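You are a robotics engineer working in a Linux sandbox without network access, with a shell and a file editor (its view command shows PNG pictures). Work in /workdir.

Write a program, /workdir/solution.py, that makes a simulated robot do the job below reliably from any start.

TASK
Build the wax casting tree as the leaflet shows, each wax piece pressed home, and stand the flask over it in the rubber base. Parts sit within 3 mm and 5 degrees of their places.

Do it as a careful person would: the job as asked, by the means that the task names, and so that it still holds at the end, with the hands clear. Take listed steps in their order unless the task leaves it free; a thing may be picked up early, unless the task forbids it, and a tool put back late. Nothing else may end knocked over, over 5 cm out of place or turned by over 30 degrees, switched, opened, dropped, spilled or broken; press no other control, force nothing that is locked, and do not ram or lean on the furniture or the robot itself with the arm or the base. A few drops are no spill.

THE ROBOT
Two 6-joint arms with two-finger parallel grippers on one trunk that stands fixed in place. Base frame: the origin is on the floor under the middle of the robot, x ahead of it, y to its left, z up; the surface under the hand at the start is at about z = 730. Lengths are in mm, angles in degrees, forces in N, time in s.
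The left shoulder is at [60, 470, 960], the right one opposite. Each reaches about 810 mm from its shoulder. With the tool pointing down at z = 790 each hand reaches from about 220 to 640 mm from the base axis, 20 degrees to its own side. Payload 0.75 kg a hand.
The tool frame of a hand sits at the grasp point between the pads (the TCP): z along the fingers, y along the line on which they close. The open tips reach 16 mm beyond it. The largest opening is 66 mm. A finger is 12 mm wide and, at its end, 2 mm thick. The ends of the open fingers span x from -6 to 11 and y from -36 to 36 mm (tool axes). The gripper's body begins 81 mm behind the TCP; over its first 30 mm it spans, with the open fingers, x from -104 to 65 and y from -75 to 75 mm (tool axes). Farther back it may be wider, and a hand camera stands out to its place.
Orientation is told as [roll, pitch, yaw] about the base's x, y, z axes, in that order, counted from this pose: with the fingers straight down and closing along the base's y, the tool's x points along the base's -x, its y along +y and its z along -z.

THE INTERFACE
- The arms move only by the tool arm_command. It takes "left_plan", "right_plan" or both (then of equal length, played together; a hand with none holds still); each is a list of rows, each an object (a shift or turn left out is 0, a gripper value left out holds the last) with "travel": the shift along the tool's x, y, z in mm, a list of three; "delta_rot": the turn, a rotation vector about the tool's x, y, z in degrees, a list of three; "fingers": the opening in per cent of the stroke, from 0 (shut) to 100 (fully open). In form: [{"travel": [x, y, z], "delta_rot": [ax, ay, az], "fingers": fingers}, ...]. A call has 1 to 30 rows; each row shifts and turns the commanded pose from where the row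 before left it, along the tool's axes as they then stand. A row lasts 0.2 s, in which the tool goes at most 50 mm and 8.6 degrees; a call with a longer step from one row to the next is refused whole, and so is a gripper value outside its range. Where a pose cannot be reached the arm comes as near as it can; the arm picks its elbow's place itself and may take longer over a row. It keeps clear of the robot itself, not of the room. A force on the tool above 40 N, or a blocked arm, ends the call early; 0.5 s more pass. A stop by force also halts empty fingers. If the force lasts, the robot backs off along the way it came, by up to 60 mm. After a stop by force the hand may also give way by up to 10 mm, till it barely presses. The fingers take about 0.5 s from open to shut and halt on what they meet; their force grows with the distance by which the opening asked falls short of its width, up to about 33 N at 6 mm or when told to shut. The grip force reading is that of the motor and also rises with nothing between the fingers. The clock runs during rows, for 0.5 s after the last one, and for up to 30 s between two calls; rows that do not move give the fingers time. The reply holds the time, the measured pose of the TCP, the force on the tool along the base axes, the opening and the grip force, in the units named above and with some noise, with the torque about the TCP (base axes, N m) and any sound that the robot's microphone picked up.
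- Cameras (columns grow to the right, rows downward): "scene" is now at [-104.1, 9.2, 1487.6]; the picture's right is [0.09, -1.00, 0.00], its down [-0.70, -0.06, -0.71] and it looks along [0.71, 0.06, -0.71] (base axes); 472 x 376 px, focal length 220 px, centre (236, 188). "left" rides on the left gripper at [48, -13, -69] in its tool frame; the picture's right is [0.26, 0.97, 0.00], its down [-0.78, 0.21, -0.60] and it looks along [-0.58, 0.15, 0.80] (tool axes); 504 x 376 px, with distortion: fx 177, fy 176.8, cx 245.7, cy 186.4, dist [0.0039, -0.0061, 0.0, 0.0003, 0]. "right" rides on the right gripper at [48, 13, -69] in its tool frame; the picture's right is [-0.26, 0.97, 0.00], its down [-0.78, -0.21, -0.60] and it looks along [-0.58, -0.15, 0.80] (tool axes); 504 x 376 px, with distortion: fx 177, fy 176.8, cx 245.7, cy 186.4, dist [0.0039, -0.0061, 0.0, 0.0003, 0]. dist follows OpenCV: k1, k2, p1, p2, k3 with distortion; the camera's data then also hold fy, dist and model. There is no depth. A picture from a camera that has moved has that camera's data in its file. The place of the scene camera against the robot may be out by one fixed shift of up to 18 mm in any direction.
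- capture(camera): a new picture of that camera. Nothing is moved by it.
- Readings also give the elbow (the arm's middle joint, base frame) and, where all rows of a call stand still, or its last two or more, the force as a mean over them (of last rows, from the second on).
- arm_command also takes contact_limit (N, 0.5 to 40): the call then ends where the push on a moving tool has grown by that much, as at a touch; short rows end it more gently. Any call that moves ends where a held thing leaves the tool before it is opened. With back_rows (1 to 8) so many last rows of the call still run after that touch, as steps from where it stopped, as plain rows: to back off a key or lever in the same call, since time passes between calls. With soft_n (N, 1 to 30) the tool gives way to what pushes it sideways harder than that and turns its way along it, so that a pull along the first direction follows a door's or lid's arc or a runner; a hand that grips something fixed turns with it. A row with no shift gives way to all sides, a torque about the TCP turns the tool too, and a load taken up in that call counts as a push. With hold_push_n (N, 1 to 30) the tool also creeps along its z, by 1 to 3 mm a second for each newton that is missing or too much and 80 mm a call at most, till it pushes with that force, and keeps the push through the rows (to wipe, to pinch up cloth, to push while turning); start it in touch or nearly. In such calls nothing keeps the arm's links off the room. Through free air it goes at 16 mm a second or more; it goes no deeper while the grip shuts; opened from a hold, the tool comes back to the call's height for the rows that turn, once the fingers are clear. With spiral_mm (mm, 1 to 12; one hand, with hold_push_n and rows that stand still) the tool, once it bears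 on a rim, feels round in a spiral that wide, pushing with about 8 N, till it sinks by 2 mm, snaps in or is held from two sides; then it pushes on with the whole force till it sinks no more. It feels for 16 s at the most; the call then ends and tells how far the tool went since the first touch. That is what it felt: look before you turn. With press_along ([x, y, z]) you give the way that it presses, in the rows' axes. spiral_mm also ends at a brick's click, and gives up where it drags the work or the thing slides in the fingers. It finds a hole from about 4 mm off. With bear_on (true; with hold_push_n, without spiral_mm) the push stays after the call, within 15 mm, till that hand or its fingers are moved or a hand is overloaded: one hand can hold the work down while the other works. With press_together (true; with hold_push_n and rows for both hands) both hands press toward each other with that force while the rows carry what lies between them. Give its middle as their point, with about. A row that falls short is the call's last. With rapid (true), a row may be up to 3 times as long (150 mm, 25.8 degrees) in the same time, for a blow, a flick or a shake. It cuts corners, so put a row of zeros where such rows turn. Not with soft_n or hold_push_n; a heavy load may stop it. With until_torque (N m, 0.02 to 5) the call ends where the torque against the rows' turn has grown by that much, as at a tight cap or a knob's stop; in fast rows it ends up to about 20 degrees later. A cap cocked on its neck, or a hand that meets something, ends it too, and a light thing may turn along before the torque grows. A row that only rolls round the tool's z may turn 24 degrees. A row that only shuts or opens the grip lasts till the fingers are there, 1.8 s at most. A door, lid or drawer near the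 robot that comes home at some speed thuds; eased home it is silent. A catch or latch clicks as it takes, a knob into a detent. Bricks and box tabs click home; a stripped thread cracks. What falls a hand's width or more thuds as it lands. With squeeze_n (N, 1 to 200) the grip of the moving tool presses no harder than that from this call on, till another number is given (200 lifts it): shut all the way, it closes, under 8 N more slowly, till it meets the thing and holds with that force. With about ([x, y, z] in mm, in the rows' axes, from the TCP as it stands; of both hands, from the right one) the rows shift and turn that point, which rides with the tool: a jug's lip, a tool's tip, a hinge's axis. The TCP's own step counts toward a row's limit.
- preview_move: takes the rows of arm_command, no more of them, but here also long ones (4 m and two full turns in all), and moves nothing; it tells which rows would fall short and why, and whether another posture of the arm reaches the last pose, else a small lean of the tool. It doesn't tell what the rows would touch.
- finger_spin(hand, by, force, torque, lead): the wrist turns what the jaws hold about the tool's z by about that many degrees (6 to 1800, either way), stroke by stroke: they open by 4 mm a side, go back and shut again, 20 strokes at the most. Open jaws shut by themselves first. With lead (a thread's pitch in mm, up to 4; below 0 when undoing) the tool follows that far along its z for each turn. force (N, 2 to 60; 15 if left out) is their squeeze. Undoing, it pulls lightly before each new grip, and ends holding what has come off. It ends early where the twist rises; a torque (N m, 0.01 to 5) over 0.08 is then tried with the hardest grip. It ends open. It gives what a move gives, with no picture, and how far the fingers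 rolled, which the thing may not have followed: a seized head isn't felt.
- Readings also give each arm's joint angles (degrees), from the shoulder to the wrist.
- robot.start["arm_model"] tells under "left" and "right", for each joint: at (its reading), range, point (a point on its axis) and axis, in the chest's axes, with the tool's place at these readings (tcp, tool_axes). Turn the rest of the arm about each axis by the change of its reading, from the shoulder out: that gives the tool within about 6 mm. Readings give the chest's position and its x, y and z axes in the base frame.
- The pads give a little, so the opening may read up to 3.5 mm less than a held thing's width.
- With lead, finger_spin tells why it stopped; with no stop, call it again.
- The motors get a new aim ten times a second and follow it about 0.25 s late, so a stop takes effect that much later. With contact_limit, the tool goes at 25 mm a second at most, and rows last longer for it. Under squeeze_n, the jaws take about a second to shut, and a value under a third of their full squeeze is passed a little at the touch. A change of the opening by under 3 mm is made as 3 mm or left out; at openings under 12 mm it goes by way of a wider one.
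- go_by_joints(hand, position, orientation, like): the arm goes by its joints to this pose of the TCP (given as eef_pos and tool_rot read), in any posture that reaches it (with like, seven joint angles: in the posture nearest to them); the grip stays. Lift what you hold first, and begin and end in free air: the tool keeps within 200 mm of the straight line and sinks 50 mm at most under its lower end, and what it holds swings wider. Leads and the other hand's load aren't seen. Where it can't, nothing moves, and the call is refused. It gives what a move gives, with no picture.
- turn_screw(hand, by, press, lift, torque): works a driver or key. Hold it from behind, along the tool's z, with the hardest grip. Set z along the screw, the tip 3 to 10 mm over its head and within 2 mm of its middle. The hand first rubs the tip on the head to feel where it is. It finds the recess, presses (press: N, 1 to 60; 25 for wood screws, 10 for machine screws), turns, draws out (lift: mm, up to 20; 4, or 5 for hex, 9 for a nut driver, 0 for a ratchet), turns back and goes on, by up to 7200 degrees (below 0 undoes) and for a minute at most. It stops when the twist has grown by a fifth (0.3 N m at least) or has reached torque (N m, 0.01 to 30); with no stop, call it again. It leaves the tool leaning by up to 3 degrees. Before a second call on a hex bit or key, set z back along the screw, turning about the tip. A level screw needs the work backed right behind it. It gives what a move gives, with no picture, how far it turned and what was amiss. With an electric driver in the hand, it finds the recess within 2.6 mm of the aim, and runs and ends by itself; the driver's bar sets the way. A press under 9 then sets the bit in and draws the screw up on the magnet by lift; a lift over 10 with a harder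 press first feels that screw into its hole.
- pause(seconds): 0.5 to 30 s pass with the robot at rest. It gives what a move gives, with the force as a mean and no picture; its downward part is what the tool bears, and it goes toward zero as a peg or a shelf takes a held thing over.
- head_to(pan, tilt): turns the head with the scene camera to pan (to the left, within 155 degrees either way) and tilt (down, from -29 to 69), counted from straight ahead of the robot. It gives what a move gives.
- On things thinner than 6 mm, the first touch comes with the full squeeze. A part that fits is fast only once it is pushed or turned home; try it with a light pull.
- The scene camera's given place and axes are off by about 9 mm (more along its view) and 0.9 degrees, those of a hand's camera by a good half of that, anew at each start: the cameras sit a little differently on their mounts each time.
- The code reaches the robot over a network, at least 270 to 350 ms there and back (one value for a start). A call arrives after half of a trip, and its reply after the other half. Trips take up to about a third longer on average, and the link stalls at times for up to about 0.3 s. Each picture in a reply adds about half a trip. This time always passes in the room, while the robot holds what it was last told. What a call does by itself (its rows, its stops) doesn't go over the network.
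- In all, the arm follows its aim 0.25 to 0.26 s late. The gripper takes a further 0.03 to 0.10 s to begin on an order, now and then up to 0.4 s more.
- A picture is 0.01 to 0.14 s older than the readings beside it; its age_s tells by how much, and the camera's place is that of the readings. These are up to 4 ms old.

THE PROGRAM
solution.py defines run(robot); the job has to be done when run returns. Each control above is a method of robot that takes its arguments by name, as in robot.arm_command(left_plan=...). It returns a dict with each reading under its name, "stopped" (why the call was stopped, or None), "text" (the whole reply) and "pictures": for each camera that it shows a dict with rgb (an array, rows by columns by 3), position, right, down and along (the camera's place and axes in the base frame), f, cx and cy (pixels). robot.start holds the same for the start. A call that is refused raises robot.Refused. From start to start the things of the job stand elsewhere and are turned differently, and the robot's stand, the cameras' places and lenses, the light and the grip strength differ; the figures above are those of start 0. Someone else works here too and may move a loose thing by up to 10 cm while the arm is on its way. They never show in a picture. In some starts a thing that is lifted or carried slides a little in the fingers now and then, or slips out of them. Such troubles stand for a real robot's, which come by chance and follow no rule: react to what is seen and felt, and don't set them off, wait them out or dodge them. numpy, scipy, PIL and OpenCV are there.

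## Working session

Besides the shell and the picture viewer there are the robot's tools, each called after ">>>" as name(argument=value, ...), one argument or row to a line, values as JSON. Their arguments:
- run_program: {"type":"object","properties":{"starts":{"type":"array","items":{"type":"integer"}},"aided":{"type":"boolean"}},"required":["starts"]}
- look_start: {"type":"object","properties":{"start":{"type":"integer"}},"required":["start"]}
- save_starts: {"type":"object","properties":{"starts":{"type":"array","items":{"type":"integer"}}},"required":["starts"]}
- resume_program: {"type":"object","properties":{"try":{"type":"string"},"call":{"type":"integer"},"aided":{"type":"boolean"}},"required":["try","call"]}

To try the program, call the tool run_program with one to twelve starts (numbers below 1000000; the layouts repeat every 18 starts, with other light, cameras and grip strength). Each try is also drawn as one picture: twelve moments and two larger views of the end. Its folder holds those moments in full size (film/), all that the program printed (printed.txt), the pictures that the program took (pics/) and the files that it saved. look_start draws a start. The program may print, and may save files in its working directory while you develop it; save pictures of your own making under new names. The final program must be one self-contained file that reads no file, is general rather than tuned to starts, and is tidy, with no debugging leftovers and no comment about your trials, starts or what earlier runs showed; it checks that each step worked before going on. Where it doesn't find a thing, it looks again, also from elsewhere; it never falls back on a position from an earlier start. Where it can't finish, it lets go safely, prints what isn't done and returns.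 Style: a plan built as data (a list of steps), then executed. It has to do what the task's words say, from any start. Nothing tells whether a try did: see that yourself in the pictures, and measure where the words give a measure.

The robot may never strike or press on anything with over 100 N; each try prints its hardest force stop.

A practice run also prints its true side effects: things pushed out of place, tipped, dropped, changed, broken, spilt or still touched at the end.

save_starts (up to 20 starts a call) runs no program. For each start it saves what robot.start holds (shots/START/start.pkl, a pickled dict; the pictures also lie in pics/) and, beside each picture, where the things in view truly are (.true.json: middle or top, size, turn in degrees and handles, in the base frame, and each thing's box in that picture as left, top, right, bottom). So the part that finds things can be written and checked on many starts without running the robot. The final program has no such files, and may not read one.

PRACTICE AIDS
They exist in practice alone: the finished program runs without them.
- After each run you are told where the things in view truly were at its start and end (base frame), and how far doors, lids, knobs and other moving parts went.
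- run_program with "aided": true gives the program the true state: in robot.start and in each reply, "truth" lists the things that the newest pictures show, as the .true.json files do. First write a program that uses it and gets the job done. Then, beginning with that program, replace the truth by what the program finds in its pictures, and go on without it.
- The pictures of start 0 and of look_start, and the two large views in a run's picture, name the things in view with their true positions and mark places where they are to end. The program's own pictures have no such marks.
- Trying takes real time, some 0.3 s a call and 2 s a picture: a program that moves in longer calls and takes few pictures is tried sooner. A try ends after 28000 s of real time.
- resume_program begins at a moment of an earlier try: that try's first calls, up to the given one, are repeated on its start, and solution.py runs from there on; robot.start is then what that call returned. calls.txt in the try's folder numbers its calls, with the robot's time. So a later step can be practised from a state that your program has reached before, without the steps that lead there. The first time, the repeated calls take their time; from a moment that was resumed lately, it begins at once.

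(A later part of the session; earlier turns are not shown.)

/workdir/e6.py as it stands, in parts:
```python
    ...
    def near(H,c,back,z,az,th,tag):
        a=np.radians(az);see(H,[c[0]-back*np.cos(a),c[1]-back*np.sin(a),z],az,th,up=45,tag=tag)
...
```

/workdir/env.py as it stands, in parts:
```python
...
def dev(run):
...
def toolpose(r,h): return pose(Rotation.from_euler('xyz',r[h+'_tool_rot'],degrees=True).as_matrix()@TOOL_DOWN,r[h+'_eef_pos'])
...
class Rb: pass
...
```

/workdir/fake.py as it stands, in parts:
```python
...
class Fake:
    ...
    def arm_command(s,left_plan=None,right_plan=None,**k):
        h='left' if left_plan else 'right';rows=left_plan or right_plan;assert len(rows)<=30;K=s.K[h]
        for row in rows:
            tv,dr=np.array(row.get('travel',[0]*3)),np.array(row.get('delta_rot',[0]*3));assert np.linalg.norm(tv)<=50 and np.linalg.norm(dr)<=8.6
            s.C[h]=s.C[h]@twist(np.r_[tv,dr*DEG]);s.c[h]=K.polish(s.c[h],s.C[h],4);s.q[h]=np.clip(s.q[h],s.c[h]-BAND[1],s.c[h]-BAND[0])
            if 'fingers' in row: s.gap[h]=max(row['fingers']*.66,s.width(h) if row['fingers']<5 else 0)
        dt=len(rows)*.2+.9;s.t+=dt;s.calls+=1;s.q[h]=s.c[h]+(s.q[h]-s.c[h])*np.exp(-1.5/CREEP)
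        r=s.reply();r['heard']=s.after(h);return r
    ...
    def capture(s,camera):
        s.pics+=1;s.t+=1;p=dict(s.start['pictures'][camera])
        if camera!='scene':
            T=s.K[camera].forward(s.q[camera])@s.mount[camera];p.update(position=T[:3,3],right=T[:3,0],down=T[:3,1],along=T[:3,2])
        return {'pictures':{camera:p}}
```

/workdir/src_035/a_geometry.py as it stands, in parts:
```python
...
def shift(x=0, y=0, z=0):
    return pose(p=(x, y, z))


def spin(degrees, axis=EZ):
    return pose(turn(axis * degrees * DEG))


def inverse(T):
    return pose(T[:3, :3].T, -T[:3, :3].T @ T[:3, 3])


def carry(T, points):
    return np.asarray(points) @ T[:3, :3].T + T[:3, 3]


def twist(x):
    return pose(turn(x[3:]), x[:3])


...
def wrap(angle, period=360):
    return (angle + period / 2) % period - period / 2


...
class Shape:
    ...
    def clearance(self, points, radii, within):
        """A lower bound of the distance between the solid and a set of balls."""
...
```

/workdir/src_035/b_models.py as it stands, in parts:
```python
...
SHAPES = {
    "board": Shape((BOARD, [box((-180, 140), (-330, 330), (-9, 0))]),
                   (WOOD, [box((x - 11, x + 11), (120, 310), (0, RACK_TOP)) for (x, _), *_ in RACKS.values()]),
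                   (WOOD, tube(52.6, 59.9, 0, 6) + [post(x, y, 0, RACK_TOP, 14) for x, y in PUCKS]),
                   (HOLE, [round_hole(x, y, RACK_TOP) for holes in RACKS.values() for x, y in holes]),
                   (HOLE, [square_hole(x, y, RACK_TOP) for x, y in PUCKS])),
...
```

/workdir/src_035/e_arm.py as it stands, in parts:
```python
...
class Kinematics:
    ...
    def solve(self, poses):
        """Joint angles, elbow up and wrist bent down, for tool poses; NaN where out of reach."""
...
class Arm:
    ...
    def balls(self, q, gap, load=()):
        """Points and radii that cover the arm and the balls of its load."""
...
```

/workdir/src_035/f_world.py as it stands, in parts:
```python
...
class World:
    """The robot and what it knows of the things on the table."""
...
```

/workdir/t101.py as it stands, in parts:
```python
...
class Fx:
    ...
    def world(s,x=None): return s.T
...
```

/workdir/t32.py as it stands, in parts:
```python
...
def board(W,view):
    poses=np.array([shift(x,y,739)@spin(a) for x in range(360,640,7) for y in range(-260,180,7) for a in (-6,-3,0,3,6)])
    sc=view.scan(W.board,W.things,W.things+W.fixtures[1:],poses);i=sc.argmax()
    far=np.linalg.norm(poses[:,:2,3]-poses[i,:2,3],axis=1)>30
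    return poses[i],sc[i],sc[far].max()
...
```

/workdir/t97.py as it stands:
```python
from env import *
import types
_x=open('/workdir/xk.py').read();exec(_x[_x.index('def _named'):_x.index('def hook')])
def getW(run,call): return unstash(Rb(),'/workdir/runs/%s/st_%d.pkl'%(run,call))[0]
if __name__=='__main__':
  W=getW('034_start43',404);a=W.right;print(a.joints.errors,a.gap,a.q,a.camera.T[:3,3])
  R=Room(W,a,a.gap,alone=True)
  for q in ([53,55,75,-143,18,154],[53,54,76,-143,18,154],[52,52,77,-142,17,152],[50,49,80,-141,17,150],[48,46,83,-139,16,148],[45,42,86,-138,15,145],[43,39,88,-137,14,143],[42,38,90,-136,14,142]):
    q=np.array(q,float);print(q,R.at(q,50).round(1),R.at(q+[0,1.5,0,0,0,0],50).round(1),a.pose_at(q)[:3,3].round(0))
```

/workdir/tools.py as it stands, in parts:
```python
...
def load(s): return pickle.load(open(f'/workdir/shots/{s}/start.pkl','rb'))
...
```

View /workdir/v/a.png

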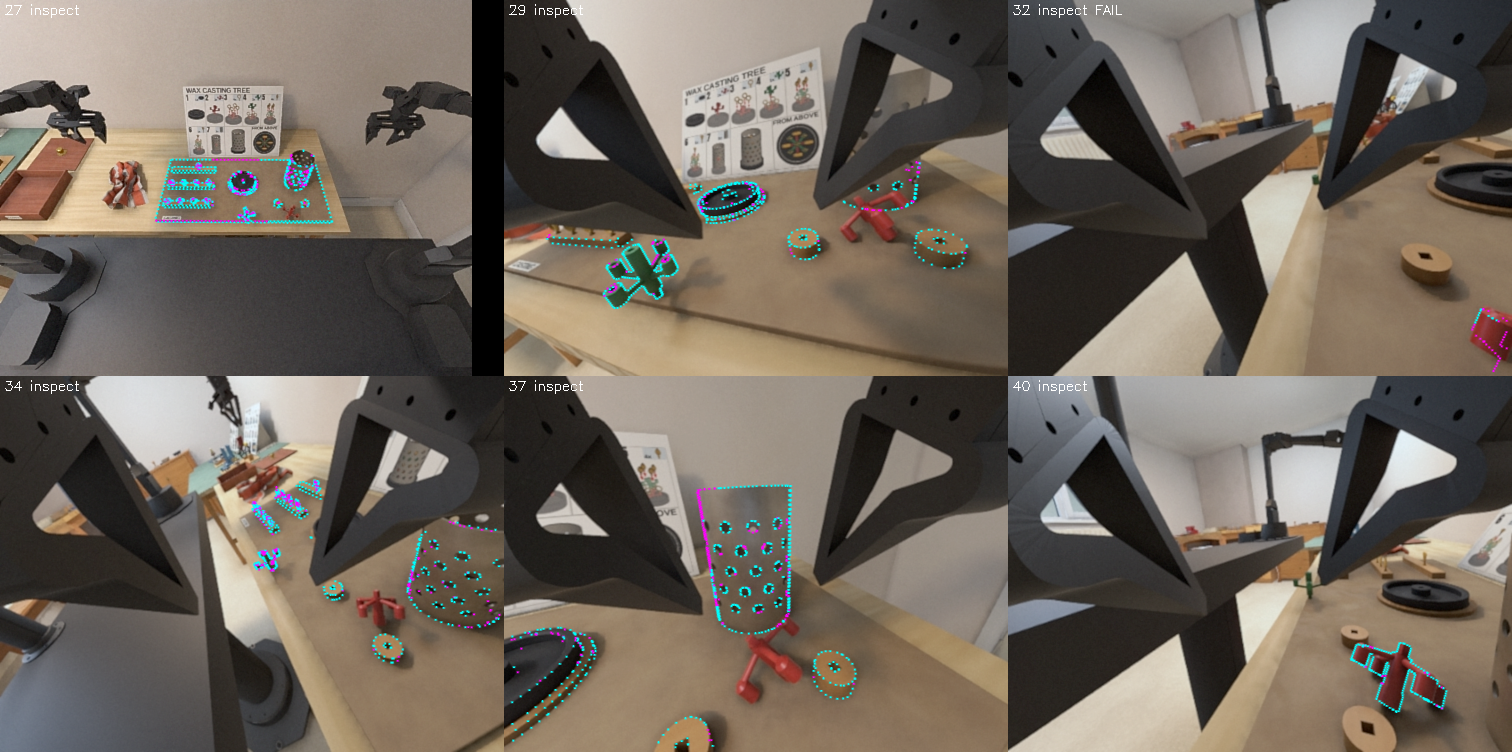

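```bash
cd /workdir; export OMP_NUM_THREADS=1 OPENBLAS_NUM_THREADS=1; cat > t108.py <<'E'
from t97 import *
D=dev('036_start62');W=getW('036_start62',40);a=W.right
red=shift(-156.7,-172.1,0)@spin(55);T=W.board.world()@red
r0=D['log'][26][2];C=toolpose(r0,'right')
for row in D['log'][28][1]['right_plan']:
    C=C@twist(np.r_[row.get('travel',[0]*3),np.radians(row.get('delta_rot',[0]*3))]);q=a.kinematics.solve(C)[0]
    P,R=a.balls(q,66);print(C[:3,3].round(0),round(SHAPES['red'].clearance(carry(inverse(T),P),R,200),1),end=' | ')
E
python3 t108.py; echo; for s in 57; do awk -F'[][ ]' '$2>=72' runs/036_start$s/trace.txt | grep -v "STASH\|observer\|confirm" | cut -c1-190; done
```

```text
[ 451. -465.  985.] 200.0 | [ 452. -460.  987.] 200.0 | [ 453. -453.  987.] 200.0 | [ 454. -443.  983.] 200.0 | [ 456. -429.  978.] 200.0 | [ 457. -411.  974.] 200.0 | [ 457. -388.  970.] 200.0 | [ 455. -360.  967.] 200.0 | [ 448. -328.  963.] 200.0 | [ 437. -292.  959.] 199.6 | [ 421. -258.  955.] 181.0 | [ 401. -226.  951.] 168.7 | [ 379. -200.  946.] 159.6 | [ 359. -179.  941.] 147.8 | [ 340. -164.  937.] 136.7 | [ 325. -153.  934.] 129.8 | [ 312. -145.  931.] 125.7 | [ 301. -139.  928.] 123.2 | [ 299. -141.  902.] 97.9 | [ 297. -144.  882.] 78.6 | [ 294. -149.  856.] 52.9 | [ 291. -154.  837.] 33.8 | [ 290. -156.  828.] 25.1 | [ 290. -156.  828.] 25.1 | [ 293. -154.  836.] 32.8 | [ 293. -154.  836.] 32.8 | [ 293. -154.  836.] 32.8 | 
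[77 218s]  shut: off [ 0.1  0.4  0.2  0.2 -0.1  0.3] gap 6.5 F [-4.  2.  2.]
[79 221s]   study 1 sup 0.79/61 f0.84 at [-108.3  315.8   -2.5   -3.2   -1.1   -0.6] sd [1.14 1.26 1.47] slip [ 0.4 -0.   0.8  0.7 -2.5 -0.2]
[79 221s]  held: gap 6.5 slip [ 0.4 -0.   0.8  0.7 -2.5 -0.2] F [-0.  0. -0.]
[82 235s]   DROP at [-103.  285.   43.]
[85 245s]   TROUBLE the ring is not where it was
[93 274s]  inspect ring [-120.  218.    7.] False [-121.7  225.1    5.4   56.    51.2  -31. ] world [310.4 125.7 749.6] sup 0.08/82
[102 308s]  inspect ring [-88. 290.   7.] True [-101.9  286.8   13.4    0.    -2.    -0.2] world [323.1 203.  770.7] sup 0.88/204
[102 308s] PICK left ring at [-101.9  286.8   13.4] tilt 42 askew 0 to [  0.  -27.   20.2]    cpu 37
[111 335s]  shut: off [-0.  -0.6  0.5 -0.7 -0.2  0.7] gap 6.5 F [-3.  2.  5.]
[113 338s]   study 1 sup 0.84/65 f0.94 at [-102.   312.3    6.2   -5.5   -2.1   -0. ] sd [0.99 1.16 1.33] slip [-0.2 -0.2  0.4  0.1 -5.  -0.1]
[113 338s]  held: gap 6.5 slip [-0.2 -0.2  0.4  0.1 -5.  -0.1] F [-1.  0.  0.]
[118 357s]   study 11 sup 0.89/68 f0.99 at [-2.2  5.1 24.2  6.7  0.1 -1. ] sd [0.2  0.18 0.14] slip [ 0.9 -0.2  1.2  0.3  0.6 -0.9]
[121 362s]   study 11 sup 0.89/65 f0.93 at [-2.6  2.4  9.2  0.1  0.3 -0.5] sd [0.18 0.16 0.12] slip [ 0.7 -0.3  0.9  0.4  0.  -1.3]
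[123 368s]   lower True (0.8 0.2|11.1|-2) (-0.2 0.0|8.4|-3)
[124 372s]   enter None 4~: (-0.6 -0.5|1.1|8) []
[127 374s]   study 11 sup 0.83/44 f1.00 at [-0.5  0.1  2.2 -0.4 -0.  -0.8] sd [0.23 0.27 0.13] slip [ 0.6 -0.1  0.9  0.5 -1.1 -1.5]
[129 380s]   push 8: (0.9 0.1|1.0|9) 12: (0.0 -0.1|0.1|10) ['snap']
[133 387s]  released ring at [-0.1 -0.   0.   0.3 -0.  -0.1] sup 0.81/109 base [-0.9  0.2  0.   0.   0.1 -0.6]
[133 387s] PICK left ring at [-109.7  240.     5. ] tilt 42 askew 0 to [27.   0.  20.2]    cpu 45
[142 408s]  shut: off [ 0.6 -0.1  0.3  0.2 -0.   0.3] gap 6.5 F [-0. -1.  0.]
[144 412s]   study 1 sup 0.66/60 f0.63 at [-138.2  236.8   -0.7   -2.2   -0.7    1.2] sd [0.88 1.29 0.8 ] slip [ 1.4  0.1  1.3  0.3 -1.7  0.2]
[144 412s]  held: gap 6.5 slip [ 1.4  0.1  1.3  0.3 -1.7  0.2] F [-1.  3.  0.]
[148 423s]   study 11 sup 0.93/66 f0.97 at [-1.4  2.5 28.1  0.9 -0.1 -0.8] sd [0.18 0.23 0.14] slip [ 1.7 -0.1  1.1  0.6 -1.4 -0.8]
[151 427s]   study 11 sup 0.95/62 f0.94 at [-1.5  2.3 13.8  1.6  0.1 -0.6] sd [0.17 0.23 0.13] slip [ 2.2 -0.1  1.1  0.7 -0.  -1. ]
[155 436s]   lower True (-1.2 0.6|10.3|2) (0.1 0.2|10.0|2) (0.3 0.0|10.1|3) (0.1 0.1|8.2|3)
[157 444s]   enter None 4~: (-0.4 1.4|7.3|-1) 4~: (0.2 0.8|-0.1|6) ['snap']
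[161 450s]  released ring at [ 0.   0.1 -0.1 -0.2 -0.   0.1] sup 0.81/112 base [-0.1  0.8 -0.   0.   0.1  0.5]
[161 450s] PICK left ring at [-109.8  190.1    5. ] tilt 42 askew 0 to [-27.    0.   20.2]    cpu 53
[169 469s]  shut: off [-0.5  0.2  0.2 -0.2 -0.   0. ] gap 6.5 F [-3.  2.  1.]
[171 472s]   study 1 sup 0.78/54 f0.76 at [-83.8 189.3  -1.5  -3.1  -0.5  -0. ] sd [0.72 1.48 0.76] slip [-0.4  0.1  0.7  0.3 -2.8  0.1]
[171 472s]  held: gap 6.5 slip [-0.4  0.1  0.7  0.3 -2.8  0.1] F [-2.  2. -0.]
[172 477s]   DROP at [-79. 115.  60.]
[175 484s]   TROUBLE the ring is not where it was
[182 511s]  inspect ring [-120.  215.    7.] False [-117.   229.6   -3.8   19.   -75.8  144.3] world [308.6 130.9 745.7] sup 0.00/99
[189 540s]  inspect ring [-108. -128.    7.] False [-105.4 -138.8   21.6 -173.8   -2.7    8.7] world [ 312.2 -221.   744.7] sup 0.55/15
[197 579s]  inspect ring [-108. -230.    7.] False [-104.8 -243.3   21.4   42.3  172.9    7.5] world [ 314.2 -326.   745. ] sup 0.63/16
[208 622s]  inspect ring [-55. 128.   7.] True [-54.2 115.6   4.  -72.   69.9  74.9] world [367.6  48.7 743.6] sup 0.75/203
[208 622s] PICK left ring at [-109.9  140.2    4.9] tilt 42 askew 0 to [-27.    0.   20.2]    cpu 72
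[217 646s]  shut: off [ 0.5 -0.5  0.4  0.   0.3  0.2] gap 6.5 F [-3.  5.  3.]
[219 649s]   study 1 sup 0.85/68 f0.94 at [-80.3 137.8  -1.2  -2.2  -1.5  -1.1] sd [0.43 1.1  0.67] slip [ 0.7 -0.2  0.8  0.5 -2.4 -0.5]
[219 649s]  held: gap 6.5 slip [ 0.7 -0.2  0.8  0.5 -2.4 -0.5] F [ 2. -2. -1.]
[224 666s]   study 11 sup 0.87/68 f0.91 at [-0.7  2.4 31.3  2.7 -0.2 -0. ] sd [0.18 0.17 0.12] slip [ 1.5 -0.2  0.9  0.9 -0.1 -0.5]
[227 671s]   study 11 sup 0.89/65 f0.90 at [-0.9  1.4 15.9  0.4  0.3  0.3] sd [0.16 0.16 0.11] slip [ 1.7 -0.2  0.7  0.9  0.1 -0.4]
[230 678s]   lower True (-1.4 0.5|11.9|3) (-0.7 0.2|10.4|3) (0.2 -0.7|8.5|4)
[232 686s]   enter None 4~: (-1.3 -0.1|4.5|1) 4~: (2.7 -1.2|1.2|8) []
[235 688s]   study 11 sup 0.85/56 f0.92 at [ 0.1 -0.6  1.4  0.5  0.5  0.6] sd [0.19 0.25 0.11] slip [ 0.9 -0.3  0.7  0.7  1.  -0.7]
[237 693s]   push 8: (1.3 -0.7|0.6|4) 12: (0.1 -0.3|-0.3|10) ['snap']
[241 700s]  released ring at [-0.1  0.  -0.1 -0.2 -0.   0. ] sup 0.85/110 base [-0.6  0.2 -0.1  0.   0.1 -0.2]
[241 700s]   TROUBLE the ring cannot be taken to its place
[249 735s]  inspect ring [-120.  160.    7.] True [-130.9  167.2   25.3  149.5  -18.9   46.4] world [301.7  75.5 751.2] sup 0.57/61
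[249 735s]   TROUBLE the ring cannot be taken to its place
[257 764s]  inspect ring [-30. 162.   7.] True [-30.3 138.1   1.9  -2.2 -89.8  -5.8] world [375.1  54.7 741.7] sup 0.62/183
[257 764s] PICK left ring at [-30.3 138.1   1.9] tilt 70 askew 0 to [-110.  290.    5.] relay EDGE LOW cpu 96
[270 800s]   TROUBLE the ring is not where it was
[270 800s]  shut: off [ 2.3  1.  -3.3 -0.1  0.6 -0.3] gap 19.4 F [-2.  4. -1.]
[279 833s]  inspect ring [-120.  182.    7.] False [-111.4  165.8  -11.   -13.3  -86.8 -147.2] world [313.5  97.4 737. ] sup 0.00/0
[287 862s]  inspect ring [-52. 130.   7.] True [-41.4 111.6   2.  -52.1 -76.1 -50.2] world [374.4  42.9 742.2] sup 0.70/175
[287 862s]   TROUBLE the ring cannot be taken to its place
[293 886s]  inspect ring [-120.  182.    7.] False [-119.3  200.6    5.8  130.8  -19.9   40.1] world [311.4 103.7 734.4] sup 0.00/0
[301 916s]  inspect ring [-110. -128.    7.] False [ -98.3 -126.4  -22.2    5.6  -33.6   96.3] world [ 316.3 -218.4  734.1] sup 0.00/0
[310 951s]  inspect ring [-120.  135.    7.] False [-114.3  154.8   19.7  137.7  -87.7   28.1] world [311.8  63.7 742.6] sup 0.00/26
[318 986s]  inspect ring [-105. -232.    7.] False [-106.6 -241.1   16.4   27.1  172.4   -0.9] world [ 312.9 -325.7  739.6] sup 0.68/11
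[328 1029s]  inspect ring [-50. 125.   7.] True [-43.8 111.5   4.8 -85.6  59.3  88.8] world [372.   42.8 744.1] sup 0.70/156
[328 1029s] PICK left ring at [-43.8 111.5   4.8] tilt 50 askew 0 to [-110.  190.    5.] relay EDGE LOW cpu 132
[337 1057s]  shut: off [ 2.8 -0.7  0.   0.2  0.5 -0.2] gap 21.2 F [-5.  9. 10.]
[339 1061s]   study 1 sup 0.73/230 f0.93 at [  78.6   68.5   22.7  108.6   18.9 -121.4] sd [0.74 0.21 0.29] slip [ 0.9  0.1 -0.1  4.  -6.9 -0.2]
[339 1061s]  held: gap 21.2 slip [ 0.9  0.1 -0.1  4.  -6.9 -0.2] F [ 3. -3. -1.]
[345 1086s]   study 11 sup 0.76/226 f0.54 at [-3.7 -1.5 33.5 -0.1  1.4 -1.1] sd [0.31 0.21 0.2 ] slip [-1.  -0.2  0.2  4.2 -5.7 -1.4]
[348 1091s]   study 11 sup 0.82/225 f0.92 at [ 0.3 -0.3 18.5 -0.2 -1.1 -0.4] sd [0.31 0.18 0.17] slip [-1.  -0.2  0.2  4.  -6.6 -2.1]
[352 1099s]   lower True 2: 2: (-0.9 -1.7|14.4|5) (-1.4 -1.7|11.8|6) (0.4 -0.4|11.4|4) (-0.3 0.0|8.7|4)
[355 1110s]   enter None 4~: (1.9 -0.7|8.1|3) 4~: (2.7 -0.1|8.2|11) 5~: (1.7 0.1|8.1|8) []
[358 1112s]   study 11 sup 0.75/226 f0.61 at [-0.1  0.4  7.9  0.2  3.1 -1.4] sd [0.45 0.2  0.18] slip [ 0.2  0.   0.3  4.  -3.6 -2.6]
[361 1117s]   study 11 sup 0.77/230 f0.81 at [-0.6  0.5 23.4  0.3  1.8 -1.9] sd [0.37 0.18 0.17] slip [-0.6 -0.1  0.3  4.  -4.8 -3.1]
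[364 1121s]   study 11 sup 0.82/233 f0.95 at [-1.7  0.1 16.5 -0.   0.4 -0.2] sd [0.33 0.18 0.16] slip [-0.6  0.1  0.4  3.9 -4.4 -3.2]
[368 1129s]   lower True (-1.0 -0.6|13.2|5) (-1.6 -0.9|9.9|6) (0.0 0.1|9.6|5) (0.3 0.3|8.5|7)
[371 1140s]   enter None 4~: (2.0 -0.8|8.1|12) 4~: (2.1 -0.9|8.0|6) 5~: (2.6 -0.6|7.8|11) []
[374 1142s]   study 11 sup 0.79/220 f0.78 at [ 0.8  0.7  7.9  0.3  3.3 -0.6] sd [0.45 0.2  0.16] slip [-0.   0.3  0.7  4.  -1.1 -3.4]
[377 1148s]   study 11 sup 0.75/235 f0.75 at [-1.  -0.8 23.   0.4  3.9 -1.3] sd [0.42 0.19 0.16] slip [-0.5  0.3  1.   4.2 -0.7 -3.7]
[380 1153s]   study 11 sup 0.80/242 f0.95 at [-0.9 -0.7 15.3 -0.5 -0.4 -0.1] sd [0.35 0.18 0.16] slip [-0.1  0.4  0.9  3.8 -1.2 -3.9]
[383 1160s]   lower True (-1.2 -0.4|10.7|6) (-0.6 -0.3|10.7|5) (-0.8 -0.4|8.2|8)
[386 1171s]   enter None 4~: (1.7 -1.4|7.6|11) 4~: (1.9 -1.4|7.2|5) 5~: (2.4 -0.9|6.7|9) []
[389 1173s]   study 11 sup 0.67/228 f0.77 at [1.3 0.8 6.8 0.3 2.5 0.4] sd [0.56 0.21 0.16] slip [ 0.7  0.6  0.9  4.2  1.5 -3.7]
[390 1178s]   TROUBLE the ring does not go in
[394 1185s]   study 011111 sup 0.63/245 f0.21 at [-11.   -0.3  37.4  -0.4  24.5  -0.5] sd [0.36 0.19 0.12] slip [ 1.2  0.5  2.5  4.3 26.1 -3.3]
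[394 1185s]   TROUBLE the ring sits askew in the fingers
[408 1241s]  inspect ring [-120.  178.    7.] True [-112.1  164.1   -9.7  -66.9  -25.8  -21.5] world [309.5  96.6 735.2] sup 0.69/22
[408 1241s]   TROUBLE the ring cannot be taken to its place
[414 1266s]  inspect ring [-120.  160.    7.] False [-117.9  162.6   21.9  143.3  -78.7   32.9] world [309.9  71.4 744.9] sup 0.20/31
[421 1293s]  inspect ring [-108. -128.    7.] False [-105.1 -138.9   21.1  -14.3 -168.7   -5.9] world [ 311.1 -221.8  744.2] sup 0.60/15
[429 1320s]  inspect ring [-38.  78.   7.] True [-32.5  59.    4.7 -78.4  65.9  72.4] world [387.5  -8.8 743.4] sup 0.69/188
[429 1320s] PICK left ring at [-32.5  59.    4.7] tilt 66 askew 0 to [-110.  290.    5.] relay EDGE LOW cpu 174
[440 1355s]   TROUBLE the left hand has come down on something
[448 1382s]  inspect ring [-120.  178.    7.] False [-109.3  196.8  -17.2   43.6  -25.    13.7] world [309.6  99.6 733.5] sup 0.60/29
[455 1406s]  inspect ring [-38.  90.   7.] True [ -32.3   59.2    4.2 -102.6    6.2    3.6] world [390.6  -8.9 739.9] sup 0.62/109
[455 1406s]   TROUBLE the ring cannot be taken to its place
```

```bash
cd /workdir; export OMP_NUM_THREADS=1 OPENBLAS_NUM_THREADS=1; cat > t109.py <<'E'
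from env import *
import os
def logonly(path):
    class U(pickle.Unpickler):
        def persistent_load(s,i): return None
    return U(open(path,'rb')).load()['log']
for path in sorted(sum([glob.glob('runs/%s*/dev.pkl'%a) for a in sys.argv[1:]],[])):
    try: L=logonly(path)
    except Exception as e: continue
    if not L[0][2].get('truth') or len(L)<25: continue
    last={};out=[];P={}
    for i,(n,k,r) in enumerate(L):
        for h in ('left','right'):
            if h+'_eef_pos' in r: P[h]=(np.array(r[h+'_eef_pos']),r[h+'_finger_gap'])
        for t in r.get('truth',[]):
            nm=t['name'].split()[0]
            if nm not in('red','green','steel','rubber'): continue
            c=np.array(t['centre'])
            if nm in last and last[nm] is not None:
                d=np.linalg.norm(c-last[nm][0]);near=min((np.linalg.norm(p-c),g) for p,g in P.values())
                if d>6:
                    if near[1]>14 or near[0]>130: out.append('%s@%d-%d %s->%s d%.0f yaw%+.0f hand %.0f'%(nm,last[nm][2],i,last[nm][0].astype(int),c.astype(int),d,wrap(t['yaw']-last[nm][1]),near[0]))
                    else: last[nm]=None;continue
            if last.get(nm,0) is not None: last[nm]=(c,t['yaw'],i)
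    print(path[5:-8],len(L),*out,sep=' | ')
E
python3 t109.py 02 03
```

```text
020_start12 | 177
024_start1 | 235
024_start11 | 294
024_start12 | 267 | green@22-23 [ 451 -351  766]->[ 379 -297  757] d90 yaw-39 hand 379
024_start26 | 64
024_start32 | 67
024_start7 | 255 | steel@14-15 [ 567 -290  809]->[ 610 -248  809] d60 yaw+0 hand 192
025_start1 | 416 | green@18-19 [ 369 -350  766]->[ 369 -372  757] d24 yaw+0 hand 82
025_start12 | 433
025_start26 | 79
025_start32 | 77 | red@20-21 [ 299 -233  762]->[ 283 -237  759] d17 yaw+12 hand 46
026_start22 | 620
026_start24 | 194 | green@18-19 [442  68 766]->[437   2 757] d67 yaw+1 hand 64
026_start29 | 693 | green@18-19 [ 581 -365  766]->[ 556 -367  757] d27 yaw+10 hand 84 | green@231-232 [ 557 -366  757]->[ 563 -365  756] d6 yaw+0 hand 46 | green@254-255 [ 576 -365  757]->[ 582 -364  756] d6 yaw+3 hand 46 | green@276-277 [ 597 -359  757]->[ 604 -359  758] d7 yaw-8 hand 49
026_start38 | 890
027_start24 | 41
027_start38 | 213
028_start24 | 108
028_start33 | 175 | steel@9-10 [ 337 -150  809]->[ 362 -124  809] d36 yaw+1 hand 169
029_start24 | 82 | red@77-78 [ 601 -111  762]->[ 637 -174  759] d73 yaw-32 hand 285
029_start33 | 193 | green@20-21 [ 577 -210  766]->[ 523 -224  764] d56 yaw+47 hand 130
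030_start24 | 126
030_start36 | 139
031_start24 | 55 | green@18-19 [442  68 766]->[452  13 757] d57 yaw-37 hand 112 | red@42-43 [ 601 -111  762]->[607 -98 759] d15 yaw-2 hand 303
031_start36 | 139
032_start24 | 522
032_start37 | 507
032_start40 | 539
032_start43 | 594 | steel@18-19 [ 567 -290  809]->[ 504 -140  783] d165 yaw+38 hand 216
034_start42 | 567
034_start43 | 570 | rubber@417-418 [569 -29 750]->[565 -32 755] d7 yaw+9 hand 126
034_start45 | 404
034_start47 | 596
034_start49 | 438
034_start54 | 484
035_start43 | 544
035_start45 | 489
035_start56 | 580
035_start57 | 459
035_start59 | 454
035_start62 | 468
035_start64 | 455
035_start66 | 441
035_start68 | 453
035_start69 | 518
035_start70 | 483
035_start71 | 471
036_start57 | 457
036_start62 | 103 | red@27-28 [ 314 -204  762]->[ 389 -229  760] d79 yaw-125 hand 139
036_start64 | 603
036_start66 | 366
```

```bash
cd /workdir; export OMP_NUM_THREADS=1 OPENBLAS_NUM_THREADS=1; cat > t110.py <<'E'
from env import *
def check(run,call,name,c):
    D=dev(run);L=D['log'];r=Rb();r.start=L[0][2];W=World(r);n,k,rep=L[call];out=[]
    for a in W.arms:
        if a.name+'_plan' not in k: continue
        prev=[x[2] for x in L[:call] if a.name+'_eef_pos' in x[2]][-1];C=toolpose(prev,a.name);T=shift(*np.array(c)-SHAPES[name].middle);cl=[]
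        for row in k[a.name+'_plan']:
            C=C@twist(np.r_[row.get('travel',[0]*3),np.radians(row.get('delta_rot',[0]*3))]);q=a.kinematics.solve(C)[0]
            P,R=a.balls(q,66);cl.append((SHAPES[name].clearance(carry(inverse(T),P),R,400),np.linalg.norm(C[:3,3]-c)))
        cl=np.array(cl);print(run,call,name,a.name,'min clearance %.0f at row %d/%d'%(cl[:,0].min(),cl[:,0].argmin(),len(cl)),'tcp dist first %.0f min %.0f last %.0f'%(cl[0,1],cl[:,1].min(),cl[-1,1]),'t',rep['time_s'],rep['stopped'],rep.get('heard'))
check('024_start12',23,'green',[451,-351,766]);check('024_start7',15,'flask',[567,-290,809]);check('025_start1',19,'green',[369,-350,766])
check('025_start32',21,'red',[299,-233,762]);check('026_start24',19,'green',[442,68,766]);check('026_start29',19,'green',[581,-365,766])
check('028_start33',10,'flask',[337,-150,809]);check('029_start24',78,'red',[601,-111,762]);check('029_start33',21,'green',[577,-210,766])
check('031_start24',19,'green',[442,68,766]);check('031_start24',43,'red',[601,-111,762]);check('032_start43',19,'flask',[567,-290,809]);check('036_start62',28,'red',[314,-204,762])
E
python3 t110.py 2>&1 | cut -c1-170
```

```text
024_start12 23 green right min clearance 50 at row 0/30 tcp dist first 88 min 88 last 441 t 79.3 None None
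024_start7 15 flask right min clearance 43 at row 6/11 tcp dist first 265 min 150 last 155 t 47.0 None None
025_start1 19 green right min clearance -3 at row 12/28 tcp dist first 49 min 42 last 88 t 64.3 None None
025_start32 21 red right min clearance 1 at row 15/27 tcp dist first 190 min 50 last 51 t 71.5 None None
026_start24 19 green left min clearance 2 at row 3/14 tcp dist first 77 min 49 last 76 t 56.8 None None
026_start29 19 green right min clearance -3 at row 8/20 tcp dist first 50 min 14 last 68 t 58.5 None None
028_start33 10 flask right min clearance 56 at row 11/16 tcp dist first 371 min 159 last 166 t 30.2 None None
029_start24 78 red right min clearance 190 at row 0/4 tcp dist first 242 min 242 last 242 t 221.7 None None
029_start33 21 green right min clearance 33 at row 13/30 tcp dist first 93 min 74 last 124 t 64.1 None None
031_start24 19 green left min clearance 21 at row 19/24 tcp dist first 455 min 81 last 86 t 60.8 None None
031_start24 43 red right min clearance 147 at row 14/30 tcp dist first 236 min 197 last 291 t 130.0 None None
032_start43 19 flask right min clearance 21 at row 10/26 tcp dist first 268 min 130 last 380 t 61.3 None None
036_start62 28 red right min clearance 27 at row 22/27 tcp dist first 370 min 85 last 91 t 89.9 None None
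```

```bash
cd /workdir; export OMP_NUM_THREADS=1 OPENBLAS_NUM_THREADS=1; python3 - <<'E'
from env import *
D=dev('036_start62');rows=D['log'][28][1]['right_plan']
open('solution.py','w').write('''ROWS=%r
def run(robot):
    for a,b in ((0,18),(18,20),(20,21),(21,22),(22,24),(24,27)):
        r=robot.arm_command(right_plan=ROWS[a:b]);c=robot.capture(camera='scene')
        print(b,r['right_eef_pos'],r['right_force'],[(t['centre'],t['yaw']) for t in c['truth'] if t['name'].startswith('red')])
'''%rows)
E
sed -n 25,30p runs/036_start62/calls.txt | cut -c1-150
```

```text
25 72.9 s capture
26 82.0 s arm_command
27 82.4 s capture
28 89.9 s arm_command
29 90.3 s capture
30 98.8 s arm_command
```

>>> resume_program(
  try="036_start62",
  call=27,
  aided=true,
)

```text
start 62: the program ran to its end; ended at 97 s after 12 calls; force stops 0; side effects: none; picture: runs/037_start62/film.png
truly, at the start (base frame, mm): steel casting flask middle [479.0, -251.0, 809.0], turned -164.0 degrees; red wax tier middle [314.0, -204.0, 762.0], turned -125.0 degrees; green wax tier middle [297.0, -40.0, 766.0], turned 145.0 degrees; beeswax ring middle [360.0, 260.0, 762.0], turned -90.0 degrees; beeswax ring middle [360.0, 210.0, 762.0], turned -90.0 degrees; beeswax ring middle [360.0, 160.0, 762.0], turned -90.0 degrees; beeswax ring middle [360.0, 110.0, 762.0], turned -90.0 degrees; beeswax leaf middle [450.0, 260.0, 765.0], turned -90.0 degrees; beeswax leaf middle [450.0, 210.0, 765.0], turned -90.0 degrees; beeswax leaf middle [450.0, 160.0, 765.0], turned -90.0 degrees; beeswax leaf middle [450.0, 110.0, 765.0], turned -90.0 degrees; beeswax fan middle [540.0, 160.0, 764.0], turned -90.0 degrees; rubber sprue base middle [470.0, -30.0, 750.0], turned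 -90.0 degrees; casting kit board middle [450.0, -30.0, 741.0], turned -90.0 degrees; striped cloth middle [465.0, 463.0, 757.0], its own corners [[564.0, 511.0, 748.0], [596.0, 466.0, 744.0], [375.0, 345.0, 730.0], [369.0, 514.0, 730.0]], 29% lying open; casting tree leaflet middle [728.0, 11.0, 863.0], turned -89.0 degrees
truly, at the end (base frame, mm): steel casting flask middle [479.0, -251.0, 809.0], turned -164.0 degrees; red wax tier middle [389.0, -229.0, 760.0], turned 110.0 degrees; green wax tier middle [297.0, -40.0, 766.0], turned 146.0 degrees; beeswax ring middle [360.0, 260.0, 762.0], turned -90.0 degrees; beeswax ring middle [360.0, 210.0, 762.0], turned -90.0 degrees; beeswax ring middle [360.0, 160.0, 762.0], turned -90.0 degrees; beeswax ring middle [360.0, 110.0, 762.0], turned -90.0 degrees; beeswax leaf middle [450.0, 260.0, 765.0], turned -90.0 degrees; beeswax leaf middle [450.0, 210.0, 765.0], turned -90.0 degrees; beeswax leaf middle [450.0, 160.0, 765.0], turned -90.0 degrees; beeswax leaf middle [450.0, 110.0, 765.0], turned -90.0 degrees; beeswax fan middle [540.0, 160.0, 764.0], turned -90.0 degrees; striped cloth middle [465.0, 463.0, 757.0], its own corners [[564.0, 511.0, 748.0], [596.0, 466.0, 744.0], [375.0, 345.0, 730.0], [369.0, 514.0, 730.0]], 29% lying open; casting kit board middle [450.0, -30.0, 741.0], turned -90.0 degrees; rubber sprue base middle [470.0, -30.0, 750.0], turned -90.0 degrees; cloth box middle [400.0, 815.0, 755.0], turned -90.0 degrees
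18 [304.4, -141.0, 919.9] [4.9, 8.6, -3.5] [([314.0, -204.0, 762.0], -125.0)]
20 [299.6, -145.1, 885.2] [-2.5, -2.8, 1.7] [([314.0, -204.0, 762.0], -125.0)]
21 [298.1, -149.6, 859.9] [-0.8, 2.0, 3.4] [([314.0, -204.0, 762.0], -125.0)]
22 [294.3, -155.2, 839.1] [-2.2, -2.3, 3.4] [([361.0, -230.0, 764.0], -26.0)]
24 [292.8, -157.8, 829.1] [-1.2, -2.6, 3.0] [([389.0, -229.0, 760.0], 110.0)]
27 [292.9, -157.8, 829.1] [-0.2, -0.8, -3.4] [([389.0, -229.0, 760.0], 110.0)]
```

```bash
cd /workdir; export OMP_NUM_THREADS=1 OPENBLAS_NUM_THREADS=1; python3 - <<'E'
from env import *
D=dev('032_start43');rows=D['log'][19][1]['right_plan'];print(len(rows))
for i in range(14,21): print(i,D['log'][i][0],D['log'][i][2].get('right_eef_pos'),D['log'][i][2].get('right_tool_rot'))
open('solution.py','w').write('''ROWS=%r
def run(robot):
    for a,b in ((0,3),(3,5),(5,7),(7,8),(8,9),(9,10),(10,11),(11,13),(13,16),(16,26)):
        r=robot.arm_command(right_plan=ROWS[a:b]);c=robot.capture(camera='scene')
        print(b,r['right_eef_pos'],r['right_force'],[(t['centre'],t['yaw']) for t in c['truth'] if t['name'].startswith('steel')])
'''%rows)
E
```

```text
26
14 capture None None
15 arm_command [444.2, -333.5, 923.8] [12.7, 0.3, 17.7]
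16 capture None None
17 arm_command [454.0, -469.9, 989.7] [0.4, -13.2, -0.3]
18 capture None None
19 arm_command [381.5, 34.6, 820.1] [-3.2, -35.5, 52.7]
20 capture None None
```

>>> resume_program(
  try="032_start43",
  call=18,
  aided=true,
)

```text
start 43: the program ran to its end; ended at 75 s after 20 calls; force stops 0; side effects: none; picture: runs/038_start43/film.png
truly, at the start (base frame, mm): steel casting flask middle [567.0, -290.0, 809.0], turned -180.0 degrees; red wax tier middle [396.0, -246.0, 762.0], turned -170.0 degrees; green wax tier middle [408.0, -15.0, 766.0], turned -52.0 degrees; beeswax ring middle [460.0, 260.0, 762.0], turned -90.0 degrees; beeswax ring middle [460.0, 210.0, 762.0], turned -90.0 degrees; beeswax ring middle [460.0, 160.0, 762.0], turned -90.0 degrees; beeswax ring middle [460.0, 110.0, 762.0], turned -90.0 degrees; beeswax leaf middle [550.0, 260.0, 765.0], turned -90.0 degrees; beeswax leaf middle [550.0, 210.0, 765.0], turned -90.0 degrees; beeswax leaf middle [550.0, 160.0, 765.0], turned -90.0 degrees; beeswax fan middle [640.0, 160.0, 764.0], turned -90.0 degrees; rubber sprue base middle [570.0, -30.0, 750.0], turned -90.0 degrees; casting kit board middle [550.0, -30.0, 741.0], turned -90.0 degrees; striped cloth middle [565.0, 463.0, 757.0], its own corners [[664.0, 511.0, 748.0], [696.0, 466.0, 744.0], [475.0, 345.0, 730.0], [469.0, 514.0, 730.0]], 29% lying open
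truly, at the end (base frame, mm): steel casting flask middle [523.0, -133.0, 784.0], turned -133.0 degrees; red wax tier middle [396.0, -246.0, 762.0], turned -170.0 degrees; green wax tier middle [408.0, -15.0, 766.0], turned -52.0 degrees; beeswax ring middle [460.0, 260.0, 762.0], turned -90.0 degrees; beeswax ring middle [460.0, 210.0, 762.0], turned -90.0 degrees; beeswax ring middle [460.0, 160.0, 762.0], turned -90.0 degrees; beeswax ring middle [460.0, 110.0, 762.0], turned -90.0 degrees; beeswax leaf middle [550.0, 260.0, 765.0], turned -90.0 degrees; beeswax leaf middle [550.0, 210.0, 765.0], turned -90.0 degrees; beeswax leaf middle [550.0, 160.0, 765.0], turned -90.0 degrees; beeswax leaf middle [550.0, 110.0, 765.0], turned -90.0 degrees; beeswax fan middle [640.0, 160.0, 764.0], turned -90.0 degrees; casting kit board middle [550.0, -30.0, 741.0], turned -90.0 degrees; rubber sprue base middle [570.0, -30.0, 750.0], turned -90.0 degrees; striped cloth middle [565.0, 463.0, 757.0], its own corners [[664.0, 511.0, 748.0], [696.0, 466.0, 744.0], [475.0, 345.0, 730.0], [469.0, 514.0, 730.0]], 29% lying open; cloth box middle [500.0, 815.0, 755.0], turned -90.0 degrees
3 [468.6, -447.1, 978.4] [-10.6, -1.0, -1.3] [([567.0, -290.0, 809.0], -180.0)]
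5 [481.2, -419.7, 969.7] [-10.2, -1.7, -1.9] [([567.0, -290.0, 809.0], -180.0)]
7 [498.0, -375.7, 956.3] [-9.7, -2.9, -0.6] [([567.0, -290.0, 809.0], -180.0)]
8 [506.6, -346.5, 947.5] [-9.8, -2.9, -0.9] [([567.0, -290.0, 809.0], -180.0)]
9 [513.9, -313.0, 936.7] [-10.1, -5.0, -1.1] [([537.0, -246.0, 809.0], -180.0)]
10 [517.5, -275.2, 927.2] [-10.0, -4.1, -0.6] [([537.0, -246.0, 809.0], -180.0)]
11 [514.2, -236.1, 915.6] [-10.1, -6.2, -0.1] [([537.0, -246.0, 809.0], -180.0)]
13 [497.9, -159.0, 891.0] [-8.8, -7.0, 1.3] [([535.0, -238.0, 813.0], 180.0)]
16 [450.7, -52.1, 856.6] [-6.9, -9.5, 2.3] [([535.0, -120.0, 783.0], -133.0)]
26 [381.3, 36.2, 818.8] [1.1, 4.5, -0.1] [([523.0, -133.0, 784.0], -133.0)]
```

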